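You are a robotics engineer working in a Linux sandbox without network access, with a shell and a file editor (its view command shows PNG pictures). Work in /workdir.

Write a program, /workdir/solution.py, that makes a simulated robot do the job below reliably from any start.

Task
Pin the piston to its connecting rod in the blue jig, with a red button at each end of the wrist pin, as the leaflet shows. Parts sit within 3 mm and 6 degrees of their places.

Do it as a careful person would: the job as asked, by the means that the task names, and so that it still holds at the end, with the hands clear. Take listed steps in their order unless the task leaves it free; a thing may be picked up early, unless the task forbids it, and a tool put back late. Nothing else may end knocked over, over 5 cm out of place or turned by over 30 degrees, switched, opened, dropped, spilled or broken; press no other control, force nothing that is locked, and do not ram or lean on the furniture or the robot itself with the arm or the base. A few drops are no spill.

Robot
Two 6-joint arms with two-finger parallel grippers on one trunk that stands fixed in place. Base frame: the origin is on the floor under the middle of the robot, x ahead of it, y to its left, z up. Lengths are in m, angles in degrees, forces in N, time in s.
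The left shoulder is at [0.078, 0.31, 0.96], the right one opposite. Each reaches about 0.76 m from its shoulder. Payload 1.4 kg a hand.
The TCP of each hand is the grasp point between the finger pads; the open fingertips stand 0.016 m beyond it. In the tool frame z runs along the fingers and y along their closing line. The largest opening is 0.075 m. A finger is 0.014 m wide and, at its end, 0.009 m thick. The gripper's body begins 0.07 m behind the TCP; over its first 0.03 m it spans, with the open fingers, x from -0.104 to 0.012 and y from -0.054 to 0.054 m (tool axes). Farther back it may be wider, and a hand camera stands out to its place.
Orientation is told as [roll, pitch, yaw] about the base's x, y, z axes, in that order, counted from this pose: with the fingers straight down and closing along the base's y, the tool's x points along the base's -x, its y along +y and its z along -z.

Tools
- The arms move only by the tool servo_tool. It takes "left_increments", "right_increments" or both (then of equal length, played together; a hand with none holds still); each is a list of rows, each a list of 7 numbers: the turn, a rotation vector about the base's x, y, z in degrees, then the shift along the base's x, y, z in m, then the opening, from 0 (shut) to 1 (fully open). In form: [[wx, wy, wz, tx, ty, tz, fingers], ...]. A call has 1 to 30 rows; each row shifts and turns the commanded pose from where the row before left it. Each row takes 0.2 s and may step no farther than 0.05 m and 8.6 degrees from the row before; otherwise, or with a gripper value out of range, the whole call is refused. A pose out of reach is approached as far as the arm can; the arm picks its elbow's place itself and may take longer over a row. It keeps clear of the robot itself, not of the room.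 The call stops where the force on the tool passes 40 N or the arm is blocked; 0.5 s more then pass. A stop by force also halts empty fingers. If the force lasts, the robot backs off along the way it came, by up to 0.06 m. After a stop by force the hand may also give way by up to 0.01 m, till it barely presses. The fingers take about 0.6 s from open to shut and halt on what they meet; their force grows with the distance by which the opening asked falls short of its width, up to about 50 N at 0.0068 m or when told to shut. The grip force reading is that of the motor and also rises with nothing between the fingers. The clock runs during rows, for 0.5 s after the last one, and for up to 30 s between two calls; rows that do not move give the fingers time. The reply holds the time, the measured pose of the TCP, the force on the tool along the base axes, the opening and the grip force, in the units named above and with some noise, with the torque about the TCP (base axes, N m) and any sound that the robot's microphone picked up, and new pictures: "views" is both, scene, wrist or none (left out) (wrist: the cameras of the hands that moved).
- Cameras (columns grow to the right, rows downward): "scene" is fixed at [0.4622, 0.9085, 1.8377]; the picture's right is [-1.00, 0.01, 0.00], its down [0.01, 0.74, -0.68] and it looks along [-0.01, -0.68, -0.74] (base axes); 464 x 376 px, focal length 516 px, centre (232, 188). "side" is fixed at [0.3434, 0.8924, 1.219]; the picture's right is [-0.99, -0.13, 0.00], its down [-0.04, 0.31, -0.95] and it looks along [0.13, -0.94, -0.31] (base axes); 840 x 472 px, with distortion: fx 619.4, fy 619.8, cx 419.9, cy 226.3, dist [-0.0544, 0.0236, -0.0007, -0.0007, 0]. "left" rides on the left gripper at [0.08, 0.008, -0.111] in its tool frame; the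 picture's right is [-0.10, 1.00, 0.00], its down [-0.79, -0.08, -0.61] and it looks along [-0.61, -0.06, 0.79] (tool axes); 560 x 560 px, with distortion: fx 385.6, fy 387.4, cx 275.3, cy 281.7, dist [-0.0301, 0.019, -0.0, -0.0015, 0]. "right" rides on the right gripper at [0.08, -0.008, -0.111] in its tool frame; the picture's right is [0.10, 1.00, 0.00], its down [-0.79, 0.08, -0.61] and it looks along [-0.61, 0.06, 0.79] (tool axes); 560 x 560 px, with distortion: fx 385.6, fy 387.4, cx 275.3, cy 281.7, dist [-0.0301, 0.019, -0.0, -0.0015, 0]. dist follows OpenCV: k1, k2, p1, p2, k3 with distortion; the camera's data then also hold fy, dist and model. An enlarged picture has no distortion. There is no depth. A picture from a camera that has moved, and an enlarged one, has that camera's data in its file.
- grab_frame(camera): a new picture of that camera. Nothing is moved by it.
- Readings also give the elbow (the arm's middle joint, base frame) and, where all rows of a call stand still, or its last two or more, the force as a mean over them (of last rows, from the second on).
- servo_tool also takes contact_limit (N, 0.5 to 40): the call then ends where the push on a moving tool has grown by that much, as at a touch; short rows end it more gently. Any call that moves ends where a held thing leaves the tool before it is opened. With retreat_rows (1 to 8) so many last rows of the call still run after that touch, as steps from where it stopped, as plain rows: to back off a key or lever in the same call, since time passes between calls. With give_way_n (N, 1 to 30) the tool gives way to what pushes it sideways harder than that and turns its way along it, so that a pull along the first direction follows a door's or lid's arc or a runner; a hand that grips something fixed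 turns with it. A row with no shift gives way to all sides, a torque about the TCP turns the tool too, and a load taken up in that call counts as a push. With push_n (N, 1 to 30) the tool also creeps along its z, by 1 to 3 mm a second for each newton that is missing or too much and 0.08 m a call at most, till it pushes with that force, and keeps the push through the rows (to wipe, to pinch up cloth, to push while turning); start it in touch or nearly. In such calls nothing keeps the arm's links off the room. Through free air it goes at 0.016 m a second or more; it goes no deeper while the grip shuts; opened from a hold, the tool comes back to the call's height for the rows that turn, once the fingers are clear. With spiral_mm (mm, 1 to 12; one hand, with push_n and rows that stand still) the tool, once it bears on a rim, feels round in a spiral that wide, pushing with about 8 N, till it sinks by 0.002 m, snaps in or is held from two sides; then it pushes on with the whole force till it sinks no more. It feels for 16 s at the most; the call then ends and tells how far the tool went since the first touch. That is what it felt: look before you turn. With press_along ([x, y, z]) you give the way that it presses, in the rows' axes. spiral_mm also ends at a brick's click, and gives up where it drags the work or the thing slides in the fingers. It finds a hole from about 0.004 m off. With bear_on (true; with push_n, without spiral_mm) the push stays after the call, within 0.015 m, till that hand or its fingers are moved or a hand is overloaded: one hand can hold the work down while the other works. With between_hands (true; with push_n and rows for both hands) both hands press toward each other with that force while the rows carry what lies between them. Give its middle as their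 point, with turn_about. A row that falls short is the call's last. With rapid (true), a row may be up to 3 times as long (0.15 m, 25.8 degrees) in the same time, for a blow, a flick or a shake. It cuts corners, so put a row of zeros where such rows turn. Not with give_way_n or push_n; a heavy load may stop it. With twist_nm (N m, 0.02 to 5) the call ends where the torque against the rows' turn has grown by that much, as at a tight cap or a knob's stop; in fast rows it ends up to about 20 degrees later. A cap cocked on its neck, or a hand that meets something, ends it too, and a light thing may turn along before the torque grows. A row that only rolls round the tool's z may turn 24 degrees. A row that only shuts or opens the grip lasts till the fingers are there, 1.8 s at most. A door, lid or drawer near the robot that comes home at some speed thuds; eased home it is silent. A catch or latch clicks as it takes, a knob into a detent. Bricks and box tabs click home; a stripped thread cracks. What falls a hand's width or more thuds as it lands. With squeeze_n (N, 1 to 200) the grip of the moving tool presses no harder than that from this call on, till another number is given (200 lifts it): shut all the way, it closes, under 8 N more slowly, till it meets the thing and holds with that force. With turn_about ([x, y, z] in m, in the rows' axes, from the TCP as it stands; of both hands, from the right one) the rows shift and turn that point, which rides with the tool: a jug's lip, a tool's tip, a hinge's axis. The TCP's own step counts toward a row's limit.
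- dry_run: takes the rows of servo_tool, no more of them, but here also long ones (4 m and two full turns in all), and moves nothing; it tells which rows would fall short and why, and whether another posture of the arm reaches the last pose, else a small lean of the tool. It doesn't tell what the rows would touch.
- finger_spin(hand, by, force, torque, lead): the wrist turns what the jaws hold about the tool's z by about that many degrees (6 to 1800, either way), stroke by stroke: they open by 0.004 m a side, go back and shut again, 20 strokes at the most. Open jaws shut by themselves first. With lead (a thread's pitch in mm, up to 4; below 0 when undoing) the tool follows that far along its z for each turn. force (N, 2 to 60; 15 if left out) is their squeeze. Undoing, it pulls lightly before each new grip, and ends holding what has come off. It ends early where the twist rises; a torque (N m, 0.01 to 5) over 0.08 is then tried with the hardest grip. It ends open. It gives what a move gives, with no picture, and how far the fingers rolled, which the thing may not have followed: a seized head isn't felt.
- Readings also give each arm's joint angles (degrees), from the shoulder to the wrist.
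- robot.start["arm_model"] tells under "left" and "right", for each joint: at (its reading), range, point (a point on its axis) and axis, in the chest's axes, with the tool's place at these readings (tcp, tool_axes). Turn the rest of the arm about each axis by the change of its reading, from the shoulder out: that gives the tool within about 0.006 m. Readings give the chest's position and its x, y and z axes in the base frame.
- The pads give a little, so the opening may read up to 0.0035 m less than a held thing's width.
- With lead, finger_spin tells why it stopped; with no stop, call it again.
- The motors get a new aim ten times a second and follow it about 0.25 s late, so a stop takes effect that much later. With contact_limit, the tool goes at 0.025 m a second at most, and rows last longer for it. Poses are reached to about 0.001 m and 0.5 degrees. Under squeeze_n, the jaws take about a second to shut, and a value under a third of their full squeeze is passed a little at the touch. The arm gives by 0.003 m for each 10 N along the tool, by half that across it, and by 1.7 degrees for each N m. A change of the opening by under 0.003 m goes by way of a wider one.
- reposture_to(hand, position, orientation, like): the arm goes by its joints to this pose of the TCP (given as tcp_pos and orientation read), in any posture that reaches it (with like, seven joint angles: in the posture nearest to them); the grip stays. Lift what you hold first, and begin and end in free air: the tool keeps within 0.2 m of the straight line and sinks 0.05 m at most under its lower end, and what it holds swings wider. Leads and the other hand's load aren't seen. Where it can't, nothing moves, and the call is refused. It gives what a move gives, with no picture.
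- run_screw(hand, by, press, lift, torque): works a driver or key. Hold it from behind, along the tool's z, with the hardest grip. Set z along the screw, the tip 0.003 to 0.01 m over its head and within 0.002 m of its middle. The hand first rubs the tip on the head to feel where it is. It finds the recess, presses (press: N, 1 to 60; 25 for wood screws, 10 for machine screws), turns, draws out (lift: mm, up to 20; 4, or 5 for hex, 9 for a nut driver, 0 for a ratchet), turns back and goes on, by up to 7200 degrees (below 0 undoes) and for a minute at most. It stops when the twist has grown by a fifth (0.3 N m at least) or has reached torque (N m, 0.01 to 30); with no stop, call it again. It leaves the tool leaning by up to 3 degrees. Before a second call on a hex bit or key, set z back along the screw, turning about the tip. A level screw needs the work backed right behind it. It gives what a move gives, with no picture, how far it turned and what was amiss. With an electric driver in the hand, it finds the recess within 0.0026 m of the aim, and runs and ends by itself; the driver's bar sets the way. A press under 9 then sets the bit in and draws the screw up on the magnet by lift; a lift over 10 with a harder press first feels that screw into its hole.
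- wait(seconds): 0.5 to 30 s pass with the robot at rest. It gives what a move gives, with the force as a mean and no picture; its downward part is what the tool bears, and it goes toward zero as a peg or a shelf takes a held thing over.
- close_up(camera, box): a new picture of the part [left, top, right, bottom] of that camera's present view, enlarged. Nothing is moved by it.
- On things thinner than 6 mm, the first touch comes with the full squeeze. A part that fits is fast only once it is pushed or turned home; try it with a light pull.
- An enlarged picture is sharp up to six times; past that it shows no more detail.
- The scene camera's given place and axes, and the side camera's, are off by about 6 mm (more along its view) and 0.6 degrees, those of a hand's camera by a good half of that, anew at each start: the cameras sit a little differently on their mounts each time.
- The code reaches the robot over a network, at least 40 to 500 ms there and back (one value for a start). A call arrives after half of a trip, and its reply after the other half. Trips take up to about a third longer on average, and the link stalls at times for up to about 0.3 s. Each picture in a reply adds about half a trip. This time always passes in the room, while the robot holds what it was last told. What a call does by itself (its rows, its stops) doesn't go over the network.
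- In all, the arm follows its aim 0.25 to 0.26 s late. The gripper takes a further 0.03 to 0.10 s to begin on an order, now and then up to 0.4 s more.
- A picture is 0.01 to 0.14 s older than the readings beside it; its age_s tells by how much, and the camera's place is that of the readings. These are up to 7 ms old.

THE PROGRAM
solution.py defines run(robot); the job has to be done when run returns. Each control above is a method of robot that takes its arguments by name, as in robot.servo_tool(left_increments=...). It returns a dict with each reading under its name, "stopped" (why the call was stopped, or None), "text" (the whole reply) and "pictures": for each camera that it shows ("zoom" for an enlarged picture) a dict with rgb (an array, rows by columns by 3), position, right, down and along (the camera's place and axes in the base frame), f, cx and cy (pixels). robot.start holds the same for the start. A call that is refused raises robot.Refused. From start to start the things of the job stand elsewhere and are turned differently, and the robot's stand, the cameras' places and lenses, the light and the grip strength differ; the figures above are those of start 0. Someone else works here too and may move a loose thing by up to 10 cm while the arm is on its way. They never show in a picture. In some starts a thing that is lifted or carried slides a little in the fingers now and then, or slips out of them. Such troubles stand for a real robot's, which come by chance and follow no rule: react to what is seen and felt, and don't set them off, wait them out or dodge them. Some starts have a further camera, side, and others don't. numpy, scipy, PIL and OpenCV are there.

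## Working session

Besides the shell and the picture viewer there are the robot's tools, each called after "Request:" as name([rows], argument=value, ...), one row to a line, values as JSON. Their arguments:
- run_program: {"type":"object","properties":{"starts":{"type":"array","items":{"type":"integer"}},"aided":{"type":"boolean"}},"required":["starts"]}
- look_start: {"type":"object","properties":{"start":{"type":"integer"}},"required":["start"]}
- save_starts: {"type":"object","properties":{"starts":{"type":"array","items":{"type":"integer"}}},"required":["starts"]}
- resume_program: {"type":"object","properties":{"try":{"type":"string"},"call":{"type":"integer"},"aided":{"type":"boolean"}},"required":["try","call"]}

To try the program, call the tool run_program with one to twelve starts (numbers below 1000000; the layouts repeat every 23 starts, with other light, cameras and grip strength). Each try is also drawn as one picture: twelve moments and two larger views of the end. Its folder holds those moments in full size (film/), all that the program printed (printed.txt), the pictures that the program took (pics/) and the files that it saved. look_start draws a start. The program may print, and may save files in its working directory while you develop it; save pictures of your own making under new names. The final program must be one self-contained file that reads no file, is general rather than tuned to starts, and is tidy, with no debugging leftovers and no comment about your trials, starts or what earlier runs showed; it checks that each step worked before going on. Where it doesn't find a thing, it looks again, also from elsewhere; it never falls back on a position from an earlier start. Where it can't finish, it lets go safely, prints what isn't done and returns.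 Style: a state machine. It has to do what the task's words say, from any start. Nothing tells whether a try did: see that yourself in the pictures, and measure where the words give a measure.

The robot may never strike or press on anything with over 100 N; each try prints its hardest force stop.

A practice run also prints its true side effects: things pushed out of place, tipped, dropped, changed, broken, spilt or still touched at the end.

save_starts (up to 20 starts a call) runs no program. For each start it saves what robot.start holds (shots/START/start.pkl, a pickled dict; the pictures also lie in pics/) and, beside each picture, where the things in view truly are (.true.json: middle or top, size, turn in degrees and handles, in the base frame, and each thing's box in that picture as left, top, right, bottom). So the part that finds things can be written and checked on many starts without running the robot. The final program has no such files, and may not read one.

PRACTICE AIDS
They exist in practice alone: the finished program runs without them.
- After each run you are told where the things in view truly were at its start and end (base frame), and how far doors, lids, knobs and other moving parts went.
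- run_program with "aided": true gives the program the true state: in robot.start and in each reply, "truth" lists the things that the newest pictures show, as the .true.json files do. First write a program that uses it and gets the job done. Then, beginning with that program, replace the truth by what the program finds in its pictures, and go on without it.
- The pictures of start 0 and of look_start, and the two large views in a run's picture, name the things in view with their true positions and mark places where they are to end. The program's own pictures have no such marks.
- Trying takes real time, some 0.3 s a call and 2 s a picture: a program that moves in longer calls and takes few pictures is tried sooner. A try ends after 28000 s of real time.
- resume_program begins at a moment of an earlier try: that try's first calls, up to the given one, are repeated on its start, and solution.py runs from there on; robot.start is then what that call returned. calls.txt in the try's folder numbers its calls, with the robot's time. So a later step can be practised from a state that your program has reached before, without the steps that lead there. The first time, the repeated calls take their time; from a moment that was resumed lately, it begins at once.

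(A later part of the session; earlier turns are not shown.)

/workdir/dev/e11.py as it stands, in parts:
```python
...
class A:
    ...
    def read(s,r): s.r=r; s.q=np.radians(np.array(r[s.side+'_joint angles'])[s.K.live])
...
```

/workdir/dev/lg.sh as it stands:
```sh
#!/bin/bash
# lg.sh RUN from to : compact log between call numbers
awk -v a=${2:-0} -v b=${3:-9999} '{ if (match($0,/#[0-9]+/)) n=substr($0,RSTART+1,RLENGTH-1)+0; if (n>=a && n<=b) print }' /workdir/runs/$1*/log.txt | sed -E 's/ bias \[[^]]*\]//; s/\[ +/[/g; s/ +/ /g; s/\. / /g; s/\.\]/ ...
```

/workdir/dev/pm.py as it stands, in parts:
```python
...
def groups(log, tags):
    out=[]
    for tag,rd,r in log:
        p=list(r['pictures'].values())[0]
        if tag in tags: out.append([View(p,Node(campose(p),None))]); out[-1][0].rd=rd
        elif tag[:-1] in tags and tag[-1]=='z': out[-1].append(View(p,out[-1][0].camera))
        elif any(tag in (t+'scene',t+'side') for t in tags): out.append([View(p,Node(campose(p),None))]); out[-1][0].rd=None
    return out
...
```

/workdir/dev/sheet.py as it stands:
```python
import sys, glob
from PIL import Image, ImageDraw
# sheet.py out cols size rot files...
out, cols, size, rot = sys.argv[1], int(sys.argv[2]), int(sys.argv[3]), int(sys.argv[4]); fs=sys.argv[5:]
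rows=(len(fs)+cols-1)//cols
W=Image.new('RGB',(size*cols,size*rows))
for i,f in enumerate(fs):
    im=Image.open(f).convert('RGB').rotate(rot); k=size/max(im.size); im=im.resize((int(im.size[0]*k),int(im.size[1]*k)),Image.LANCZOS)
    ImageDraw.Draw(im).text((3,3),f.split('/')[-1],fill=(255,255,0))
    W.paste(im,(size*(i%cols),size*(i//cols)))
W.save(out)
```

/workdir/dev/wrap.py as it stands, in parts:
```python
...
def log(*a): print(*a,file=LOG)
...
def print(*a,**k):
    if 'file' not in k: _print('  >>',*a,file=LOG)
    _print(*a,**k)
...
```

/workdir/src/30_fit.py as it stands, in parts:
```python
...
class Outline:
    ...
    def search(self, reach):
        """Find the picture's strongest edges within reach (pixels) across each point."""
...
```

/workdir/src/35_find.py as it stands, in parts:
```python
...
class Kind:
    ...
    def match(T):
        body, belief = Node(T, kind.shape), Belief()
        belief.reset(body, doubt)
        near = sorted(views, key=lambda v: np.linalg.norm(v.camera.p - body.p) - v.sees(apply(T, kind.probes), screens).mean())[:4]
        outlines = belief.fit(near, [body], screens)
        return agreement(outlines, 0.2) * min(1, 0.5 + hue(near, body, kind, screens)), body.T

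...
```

Request:
run_program(starts=[235,236,237,241,242,243,245,246,247,248,249,252], aided=false)

```text
start 235: the program ran to its end; ended at 1478 s after 406 calls; force stops 0; side effects: none; picture: runs/047_start235/film.png
truly, at the start (base frame, m): red pin button middle [0.306, 0.039, 0.739], turned 116.0 degrees; forged piston middle [0.428, 0.379, 0.759], turned 143.0 degrees; bushed connecting rod middle [0.451, -0.224, 0.742], turned 1.0 degrees; steel wrist pin middle [0.345, 0.065, 0.742], turned -104.0 degrees; red pin button middle [0.358, -0.085, 0.739], turned 52.0 degrees; scrap tray middle [0.346, 0.473, 0.744], turned -160.0 degrees
truly, at the end (base frame, m): red pin button middle [0.564, 0.074, 0.835], turned 141.0 degrees; forged piston middle [0.565, 0.083, 0.795], turned -91.0 degrees; bushed connecting rod middle [0.564, -0.009, 0.794], turned -90.0 degrees; steel wrist pin middle [0.564, 0.074, 0.795], turned -90.0 degrees; red pin button middle [0.564, 0.075, 0.754], turned 99.0 degrees; scrap tray middle [0.346, 0.473, 0.744], turned -160.0 degrees; black cover nut middle [0.507, 0.577, 0.827], turned -90.0 degrees; black cover nut middle [0.542, 0.577, 0.827], turned -90.0 degrees; rusty gear middle [0.575, 0.47, 0.764], turned -90.0 degrees; gear carton middle [0.575, 0.47, 0.74], turned -90.0 degrees; gold pump cover middle [0.525, 0.621, 0.814], turned -90.0 degrees
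test ['off', [3, 0]]
Setback: the button is not where it was expected.
The piston is pinned to its rod, with a button at each end.

start 236: the program ran to its end; ended at 2369 s after 610 calls; force stops 0; side effects: pin button on the floor; picture: runs/047_start236/film.png
truly, at the start (base frame, m): red pin button middle [0.318, 0.053, 0.739], turned -87.0 degrees; forged piston middle [0.499, 0.211, 0.784], turned 48.0 degrees; bushed connecting rod middle [0.404, -0.198, 0.742], turned -103.0 degrees; steel wrist pin middle [0.475, 0.1, 0.761], turned -19.0 degrees; red pin button middle [0.372, 0.026, 0.741], turned 88.0 degrees; scrap tray middle [0.425, 0.38, 0.744], turned -90.0 degrees; rusty gear middle [0.575, 0.42, 0.764], turned -90.0 degrees
truly, at the end (base frame, m): red pin button middle [0.564, 0.025, 0.754], turned -46.0 degrees; forged piston middle [0.564, 0.034, 0.795], turned -90.0 degrees; bushed connecting rod middle [0.564, -0.057, 0.794], turned -90.0 degrees; steel wrist pin middle [0.564, 0.025, 0.795], turned 62.0 degrees; red pin button middle [0.172, 0.192, 0.009], turned -120.0 degrees; scrap tray middle [0.425, 0.38, 0.744], turned -90.0 degrees; black cover nut middle [0.507, 0.527, 0.827], turned -90.0 degrees; black cover nut middle [0.542, 0.527, 0.827], turned -90.0 degrees; gold pump cover middle [0.525, 0.57, 0.814], turned -90.0 degrees; rusty gear middle [0.575, 0.42, 0.764], turned -90.0 degrees; blue gear housing middle [0.525, 0.57, 0.792], turned -90.0 degrees; gear carton middle [0.575, 0.42, 0.74], turned -90.0 degrees; black cover nut middle [0.525, 0.616, 0.827], turned -90.0 degrees
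test ['drop', 4, 0.04]
Setback: test drop.
Setback: no button was found.
Setback: no button was found.
Setback: no button was found.
Setback: no button was found.
Setback: no button was found.
Setback: no button was found.
Setback: no button was found.
Setback: no button was found.
Setback: no button was found.
Not done: the second button on the pin.

start 237: the program ran to its end; ended at 2020 s after 501 calls; force stops 0; side effects: none; picture: runs/047_start237/film.png
truly, at the start (base frame, m): red pin button middle [0.461, 0.208, 0.741], turned -95.0 degrees; forged piston middle [0.518, 0.348, 0.78], turned -2.0 degrees; bushed connecting rod middle [0.369, -0.091, 0.742], turned -16.0 degrees; steel wrist pin middle [0.331, 0.1, 0.761], turned -19.0 degrees; red pin button middle [0.464, 0.044, 0.739], turned -80.0 degrees; scrap tray middle [0.425, 0.53, 0.744], turned -90.0 degrees
truly, at the end (base frame, m): red pin button middle [0.461, 0.208, 0.741], turned -95.0 degrees; forged piston middle [0.565, 0.184, 0.795], turned -91.0 degrees; bushed connecting rod middle [0.565, 0.093, 0.794], turned -90.0 degrees; steel wrist pin middle [0.565, 0.175, 0.795], turned 66.0 degrees; red pin button middle [0.565, 0.176, 0.754], turned 20.0 degrees; scrap tray middle [0.425, 0.53, 0.744], turned -90.0 degrees
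test ['drop', 3, 0]
Setback: test drop.
Setback: no pin was found.
Setback: no pin was found.
Setback: no pin was found.
Setback: no pin was found.
Setback: no pin was found.
Setback: no pin was found.
Setback: no pin was found.
Setback: no pin was found.
Setback: no pin was found.
Not done: the pin through piston and rod; the second button on the pin.

start 241: the program ran to its end; ended at 2493 s after 648 calls; force stops 0; side effects: wrist pin is still touched; picture: runs/047_start241/film.png
truly, at the start (base frame, m): red pin button middle [0.325, 0.107, 0.739], turned -152.0 degrees; forged piston middle [0.309, 0.369, 0.781], turned 38.0 degrees; bushed connecting rod middle [0.303, -0.223, 0.742], turned 82.0 degrees; steel wrist pin middle [0.273, 0.071, 0.761], turned 78.0 degrees; red pin button middle [0.395, -0.109, 0.739], turned 170.0 degrees; scrap tray middle [0.377, 0.438, 0.744], turned -92.0 degrees; rusty gear middle [0.525, 0.47, 0.764], turned -90.0 degrees; gear carton middle [0.525, 0.47, 0.74], turned -90.0 degrees; black cover nut middle [0.457, 0.577, 0.827], turned -90.0 degrees; black cover nut middle [0.492, 0.577, 0.827], turned -90.0 degrees
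truly, at the end (base frame, m): red pin button middle [0.516, 0.075, 0.754], turned 152.0 degrees; forged piston middle [0.516, 0.083, 0.795], turned -90.0 degrees; bushed connecting rod middle [0.514, -0.007, 0.794], turned -90.0 degrees; steel wrist pin middle [-0.023, 0.126, 0.151], turned -91.0 degrees; red pin button middle [0.395, -0.109, 0.739], turned 170.0 degrees; scrap tray middle [0.377, 0.438, 0.744], turned -92.0 degrees; black cover nut middle [0.457, 0.577, 0.827], turned -90.0 degrees; black cover nut middle [0.492, 0.577, 0.827], turned -90.0 degrees; rusty gear middle [0.525, 0.47, 0.764], turned -90.0 degrees; gear carton middle [0.525, 0.47, 0.74], turned -90.0 degrees; gold pump cover middle [0.475, 0.621, 0.814], turned -90.0 degrees; blue gear housing middle [0.475, 0.621, 0.792], turned -90.0 degrees; black cover nut middle [0.475, 0.666, 0.827], turned -90.0 degrees
test ['drop', 3, 0.06]
Setback: the right arm was stopped: stopped in row 16 (right hand): the held thing left the tool; the commanded pose is now the measured one.
Setback: the right arm was stopped: stopped in row 30 (right hand): the held thing left the tool; the commanded pose is now the measured one.
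Setback: test drop.
Setback: no pin was found.
Setback: no pin was found.
Setback: no pin was found.
Setback: no pin was found.
Setback: no pin was found.
Setback: no pin was found.
Setback: no pin was found.
Setback: no pin was found.
Setback: no pin was found.
Not done: the pin through piston and rod; the second button on the pin.

start 242: the program ran to its end; ended at 1325 s after 375 calls; force stops 0; side effects: none; picture: runs/047_start242/film.png
truly, at the start (base frame, m): red pin button middle [0.362, 0.197, 0.739], turned -117.0 degrees; forged piston middle [0.586, 0.22, 0.781], turned 82.0 degrees; bushed connecting rod middle [0.369, -0.124, 0.742], turned -24.0 degrees; steel wrist pin middle [0.359, 0.039, 0.761], turned -90.0 degrees; red pin button middle [0.448, -0.004, 0.739], turned 125.0 degrees; scrap tray middle [0.425, 0.48, 0.744], turned -90.0 degrees
truly, at the end (base frame, m): red pin button middle [0.564, 0.124, 0.835], turned -36.0 degrees; forged piston middle [0.564, 0.133, 0.795], turned -90.0 degrees; bushed connecting rod middle [0.565, 0.042, 0.794], turned -89.0 degrees; steel wrist pin middle [0.565, 0.124, 0.795], turned 23.0 degrees; red pin button middle [0.564, 0.125, 0.754], turned 82.0 degrees; scrap tray middle [0.425, 0.48, 0.744], turned -90.0 degrees; black cover nut middle [0.507, 0.627, 0.827], turned -90.0 degrees
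test ['off', [1, 2.5]]
Setback: the right arm was stopped: stopped in row 17 (right hand): the held thing left the tool; the commanded pose is now the measured one.
The piston is pinned to its rod, with a button at each end.

start 243: the program ran to its end; ended at 1060 s after 263 calls; force stops 0; side effects: none; picture: runs/047_start243/film.png
truly, at the start (base frame, m): red pin button middle [0.291, 0.034, 0.739], turned -58.0 degrees; forged piston middle [0.485, 0.189, 0.759], turned 174.0 degrees; bushed connecting rod middle [0.439, -0.256, 0.742], turned 135.0 degrees; steel wrist pin middle [0.436, 0.004, 0.761], turned -46.0 degrees; red pin button middle [0.435, -0.082, 0.739], turned 154.0 degrees; scrap tray middle [0.375, 0.38, 0.744], turned -90.0 degrees; piston leaflet middle [0.738, -0.124, 0.863], turned -91.0 degrees
truly, at the end (base frame, m): red pin button middle [0.515, 0.026, 0.754], turned -41.0 degrees; forged piston middle [0.534, -0.019, 0.78], turned 96.0 degrees; bushed connecting rod middle [0.439, -0.256, 0.742], turned 135.0 degrees; steel wrist pin middle [0.436, 0.004, 0.761], turned -46.0 degrees; red pin button middle [0.435, -0.082, 0.739], turned 154.0 degrees; scrap tray middle [0.375, 0.38, 0.744], turned -90.0 degrees; black cover nut middle [0.457, 0.527, 0.827], turned -90.0 degrees; black cover nut middle [0.492, 0.527, 0.827], turned -90.0 degrees; rusty gear middle [0.525, 0.42, 0.764], turned -90.0 degrees; gold pump cover middle [0.475, 0.57, 0.814], turned -90.0 degrees; blue gear housing middle [0.475, 0.57, 0.792], turned -90.0 degrees; gear carton middle [0.525, 0.42, 0.74], turned -90.0 degrees
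test ['drop', 1, 0]
Setback: the left arm was stopped: stopped in row 24 (left hand): the held thing left the tool; the commanded pose is now the measured one.
Setback: the left arm was stopped: stopped in row 19 (left hand): the held thing left the tool; the commanded pose is now the measured one.
Setback: test drop.
Setback: no grip that is within reach leads to the jig.
Setback: no grip that is within reach leads to the jig.
Setback: no grip that is within reach leads to the jig.
Setback: no grip that is within reach leads to the jig.
Setback: no grip that is within reach leads to the jig.
Setback: no grip that is within reach leads to the jig.
Setback: no grip that is within reach leads to the jig.
Not done: the piston over that button; the rod between the bosses; the pin through piston and rod; the second button on the pin.

start 245: the program ran to its end; ended at 1514 s after 395 calls; force stops 0; side effects: none; picture: runs/047_start245/film.png
truly, at the start (base frame, m): red pin button middle [0.35, 0.094, 0.739], turned -11.0 degrees; forged piston middle [0.414, 0.244, 0.78], turned 141.0 degrees; bushed connecting rod middle [0.381, -0.204, 0.742], turned -136.0 degrees; steel wrist pin middle [0.334, 0.038, 0.761], turned 32.0 degrees; red pin button middle [0.457, -0.062, 0.739], turned -163.0 degrees; scrap tray middle [0.425, 0.38, 0.744], turned -90.0 degrees
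truly, at the end (base frame, m): red pin button middle [0.565, 0.024, 0.835], turned 36.0 degrees; forged piston middle [0.565, 0.033, 0.795], turned -90.0 degrees; bushed connecting rod middle [0.565, -0.058, 0.794], turned -91.0 degrees; steel wrist pin middle [0.565, 0.024, 0.795], turned 126.0 degrees; red pin button middle [0.565, 0.025, 0.754], turned 170.0 degrees; scrap tray middle [0.425, 0.38, 0.744], turned -90.0 degrees; black cover nut middle [0.507, 0.527, 0.827], turned -90.0 degrees; black cover nut middle [0.542, 0.527, 0.827], turned -90.0 degrees; gold pump cover middle [0.525, 0.571, 0.814], turned -90.0 degrees; rusty gear middle [0.575, 0.42, 0.764], turned -90.0 degrees; blue gear housing middle [0.525, 0.571, 0.792], turned -90.0 degrees; gear carton middle [0.575, 0.42, 0.74], turned -90.0 degrees; black cover nut middle [0.525, 0.616, 0.827], turned -90.0 degrees
test ['drop', 1, 0.06]
Setback: test drop.
The piston is pinned to its rod, with a button at each end.

start 246: the program ran to its end; ended at 1451 s after 443 calls; force stops 0; side effects: none; picture: runs/047_start246/film.png
truly, at the start (base frame, m): red pin button middle [0.462, 0.146, 0.741], turned -3.0 degrees; forged piston middle [0.465, 0.209, 0.791], turned -90.0 degrees; bushed connecting rod middle [0.521, -0.314, 0.742], turned -24.0 degrees; steel wrist pin middle [0.483, 0.057, 0.769], turned -37.0 degrees; red pin button middle [0.456, -0.151, 0.739], turned 69.0 degrees; scrap tray middle [0.475, 0.43, 0.744], turned -90.0 degrees; black cover nut middle [0.557, 0.577, 0.827], turned -90.0 degrees; black cover nut middle [0.592, 0.577, 0.827], turned -90.0 degrees; gold pump cover middle [0.575, 0.62, 0.814], turned -90.0 degrees; blue gear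 housing middle [0.575, 0.62, 0.792], turned -90.0 degrees; black cover nut middle [0.575, 0.666, 0.827], turned -90.0 degrees; rusty gear middle [0.625, 0.47, 0.764], turned -90.0 degrees; gear carton middle [0.625, 0.47, 0.74], turned -90.0 degrees
truly, at the end (base frame, m): red pin button middle [0.614, 0.074, 0.835], turned -57.0 degrees; forged piston middle [0.614, 0.083, 0.795], turned -90.0 degrees; bushed connecting rod middle [0.614, -0.008, 0.794], turned -90.0 degrees; steel wrist pin middle [0.614, 0.075, 0.795], turned 0.0 degrees; red pin button middle [0.614, 0.075, 0.754], turned 67.0 degrees; scrap tray middle [0.475, 0.43, 0.744], turned -90.0 degrees; black cover nut middle [0.557, 0.577, 0.827], turned -90.0 degrees
test ['drop', 2, 0]
Setback: the button has moved.
Setback: the left arm was stopped: stopped in row 15 (left hand): the held thing left the tool; the commanded pose is now the measured one.
Setback: test drop.
The piston is pinned to its rod, with a button at each end.

start 247: the program ran to its end; ended at 1216 s after 349 calls; force stops 0; side effects: none; picture: runs/047_start247/film.png
truly, at the start (base frame, m): red pin button middle [0.344, 0.153, 0.739], turned -122.0 degrees; forged piston middle [0.39, 0.343, 0.78], turned -18.0 degrees; bushed connecting rod middle [0.371, -0.086, 0.742], turned -76.0 degrees; steel wrist pin middle [0.322, 0.096, 0.761], turned -127.0 degrees; red pin button middle [0.472, 0.046, 0.739], turned -10.0 degrees; scrap tray middle [0.425, 0.48, 0.744], turned -90.0 degrees; rusty gear middle [0.575, 0.52, 0.764], turned -90.0 degrees; gear carton middle [0.575, 0.52, 0.74], turned -90.0 degrees; black cover nut middle [0.507, 0.627, 0.827], turned -90.0 degrees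; black cover nut middle [0.542, 0.627, 0.827], turned -90.0 degrees
truly, at the end (base frame, m): red pin button middle [0.564, 0.125, 0.754], turned -136.0 degrees; forged piston middle [0.564, 0.133, 0.795], turned -90.0 degrees; bushed connecting rod middle [0.564, 0.043, 0.794], turned -90.0 degrees; steel wrist pin middle [0.564, 0.125, 0.795], turned -58.0 degrees; red pin button middle [0.564, 0.125, 0.835], turned -38.0 degrees; scrap tray middle [0.425, 0.48, 0.744], turned -90.0 degrees; black cover nut middle [0.507, 0.627, 0.827], turned -90.0 degrees
test ['drop', 2, 0.06]
Setback: test drop.
The piston is pinned to its rod, with a button at each end.

start 248: the program ran to its end; ended at 2395 s after 635 calls; force stops 0; side effects: none; picture: runs/047_start248/film.png
truly, at the start (base frame, m): red pin button middle [0.34, 0.17, 0.739], turned -168.0 degrees; forged piston middle [0.442, 0.219, 0.79], turned -130.0 degrees; bushed connecting rod middle [0.41, -0.077, 0.742], turned -154.0 degrees; steel wrist pin middle [0.32, 0.114, 0.761], turned -27.0 degrees; red pin button middle [0.42, 0.084, 0.747], turned 91.0 degrees; scrap tray middle [0.425, 0.48, 0.744], turned -90.0 degrees; rusty gear middle [0.575, 0.52, 0.764], turned -90.0 degrees; gear carton middle [0.575, 0.52, 0.74], turned -90.0 degrees
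truly, at the end (base frame, m): red pin button middle [0.565, 0.125, 0.849], turned -94.0 degrees; forged piston middle [0.564, 0.133, 0.795], turned -90.0 degrees; bushed connecting rod middle [0.564, 0.042, 0.794], turned -90.0 degrees; steel wrist pin middle [0.564, 0.125, 0.795], turned 67.0 degrees; red pin button middle [0.564, 0.125, 0.754], turned 155.0 degrees; scrap tray middle [0.425, 0.48, 0.744], turned -90.0 degrees; black cover nut middle [0.507, 0.627, 0.827], turned -90.0 degrees
test ['drop', 4, 0]
Setback: the left arm was stopped: stopped in row 13 (left hand): the held thing left the tool; the commanded pose is now the measured one.
Setback: test drop.
Setback: no button was found.
Setback: no button was found.
Setback: no button was found.
Setback: no button was found.
Setback: no button was found.
Setback: no button was found.
Setback: no button was found.
Setback: no button was found.
Setback: no button was found.
Not done: the second button on the pin.

start 249: the program ran to its end; ended at 1389 s after 419 calls; force stops 0; side effects: none; picture: runs/047_start249/film.png
truly, at the start (base frame, m): red pin button middle [0.302, -0.028, 0.739], turned -106.0 degrees; forged piston middle [0.379, 0.22, 0.759], turned -143.0 degrees; bushed connecting rod middle [0.394, -0.337, 0.742], turned 0.0 degrees; steel wrist pin middle [0.439, 0.028, 0.761], turned -97.0 degrees; red pin button middle [0.383, -0.155, 0.739], turned -80.0 degrees; scrap tray middle [0.375, 0.331, 0.744], turned -90.0 degrees; rusty gear middle [0.525, 0.37, 0.764], turned -90.0 degrees; gear carton middle [0.525, 0.37, 0.74], turned -90.0 degrees; piston leaflet middle [0.715, -0.001, 0.863], turned -87.0 degrees; black cover nut middle [0.457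, 0.477, 0.827], turned -90.0 degrees; black cover nut middle [0.492, 0.477, 0.827], turned -90.0 degrees
truly, at the end (base frame, m): red pin button middle [0.514, -0.025, 0.754], turned -66.0 degrees; forged piston middle [0.514, -0.017, 0.795], turned -91.0 degrees; bushed connecting rod middle [0.514, -0.108, 0.794], turned -90.0 degrees; steel wrist pin middle [0.514, -0.025, 0.795], turned 21.0 degrees; red pin button middle [0.514, -0.026, 0.835], turned 57.0 degrees; scrap tray middle [0.375, 0.331, 0.744], turned -90.0 degrees; black cover nut middle [0.457, 0.477, 0.827], turned -90.0 degrees; black cover nut middle [0.492, 0.477, 0.827], turned -90.0 degrees; gold pump cover middle [0.475, 0.52, 0.814], turned -90.0 degrees; blue gear housing middle [0.475, 0.52, 0.792], turned -90.0 degrees; rusty gear middle [0.525, 0.37, 0.764], turned -90.0 degrees; gear carton middle [0.525, 0.37, 0.74], turned -90.0 degrees
test ['drop', 2, 0.12]
Setback: the piston did not find its way in.
Setback: test drop.
The piston is pinned to its rod, with a button at each end.

start 252: the program ran to its end; ended at 1184 s after 354 calls; force stops 0; side effects: none; picture: runs/047_start252/film.png
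truly, at the start (base frame, m): red pin button middle [0.288, 0.13, 0.739], turned 16.0 degrees; forged piston middle [0.406, 0.381, 0.784], turned 92.0 degrees; bushed connecting rod middle [0.384, -0.121, 0.742], turned -72.0 degrees; steel wrist pin middle [0.381, 0.044, 0.761], turned -88.0 degrees; red pin button middle [0.422, 0.128, 0.739], turned -159.0 degrees; scrap tray middle [0.375, 0.53, 0.744], turned -90.0 degrees; piston leaflet middle [0.722, 0.238, 0.863], turned -93.0 degrees
truly, at the end (base frame, m): red pin button middle [0.515, 0.174, 0.835], turned -74.0 degrees; forged piston middle [0.515, 0.183, 0.795], turned -92.0 degrees; bushed connecting rod middle [0.514, 0.092, 0.794], turned -90.0 degrees; steel wrist pin middle [0.515, 0.175, 0.795], turned -43.0 degrees; red pin button middle [0.515, 0.175, 0.754], turned 139.0 degrees; scrap tray middle [0.375, 0.53, 0.744], turned -90.0 degrees; rusty gear middle [0.525, 0.57, 0.764], turned -90.0 degrees; black cover nut middle [0.457, 0.677, 0.827], turned -90.0 degrees
test ['drop', 0, 0]
Setback: test drop.
The piston is pinned to its rod, with a button at each end.
```

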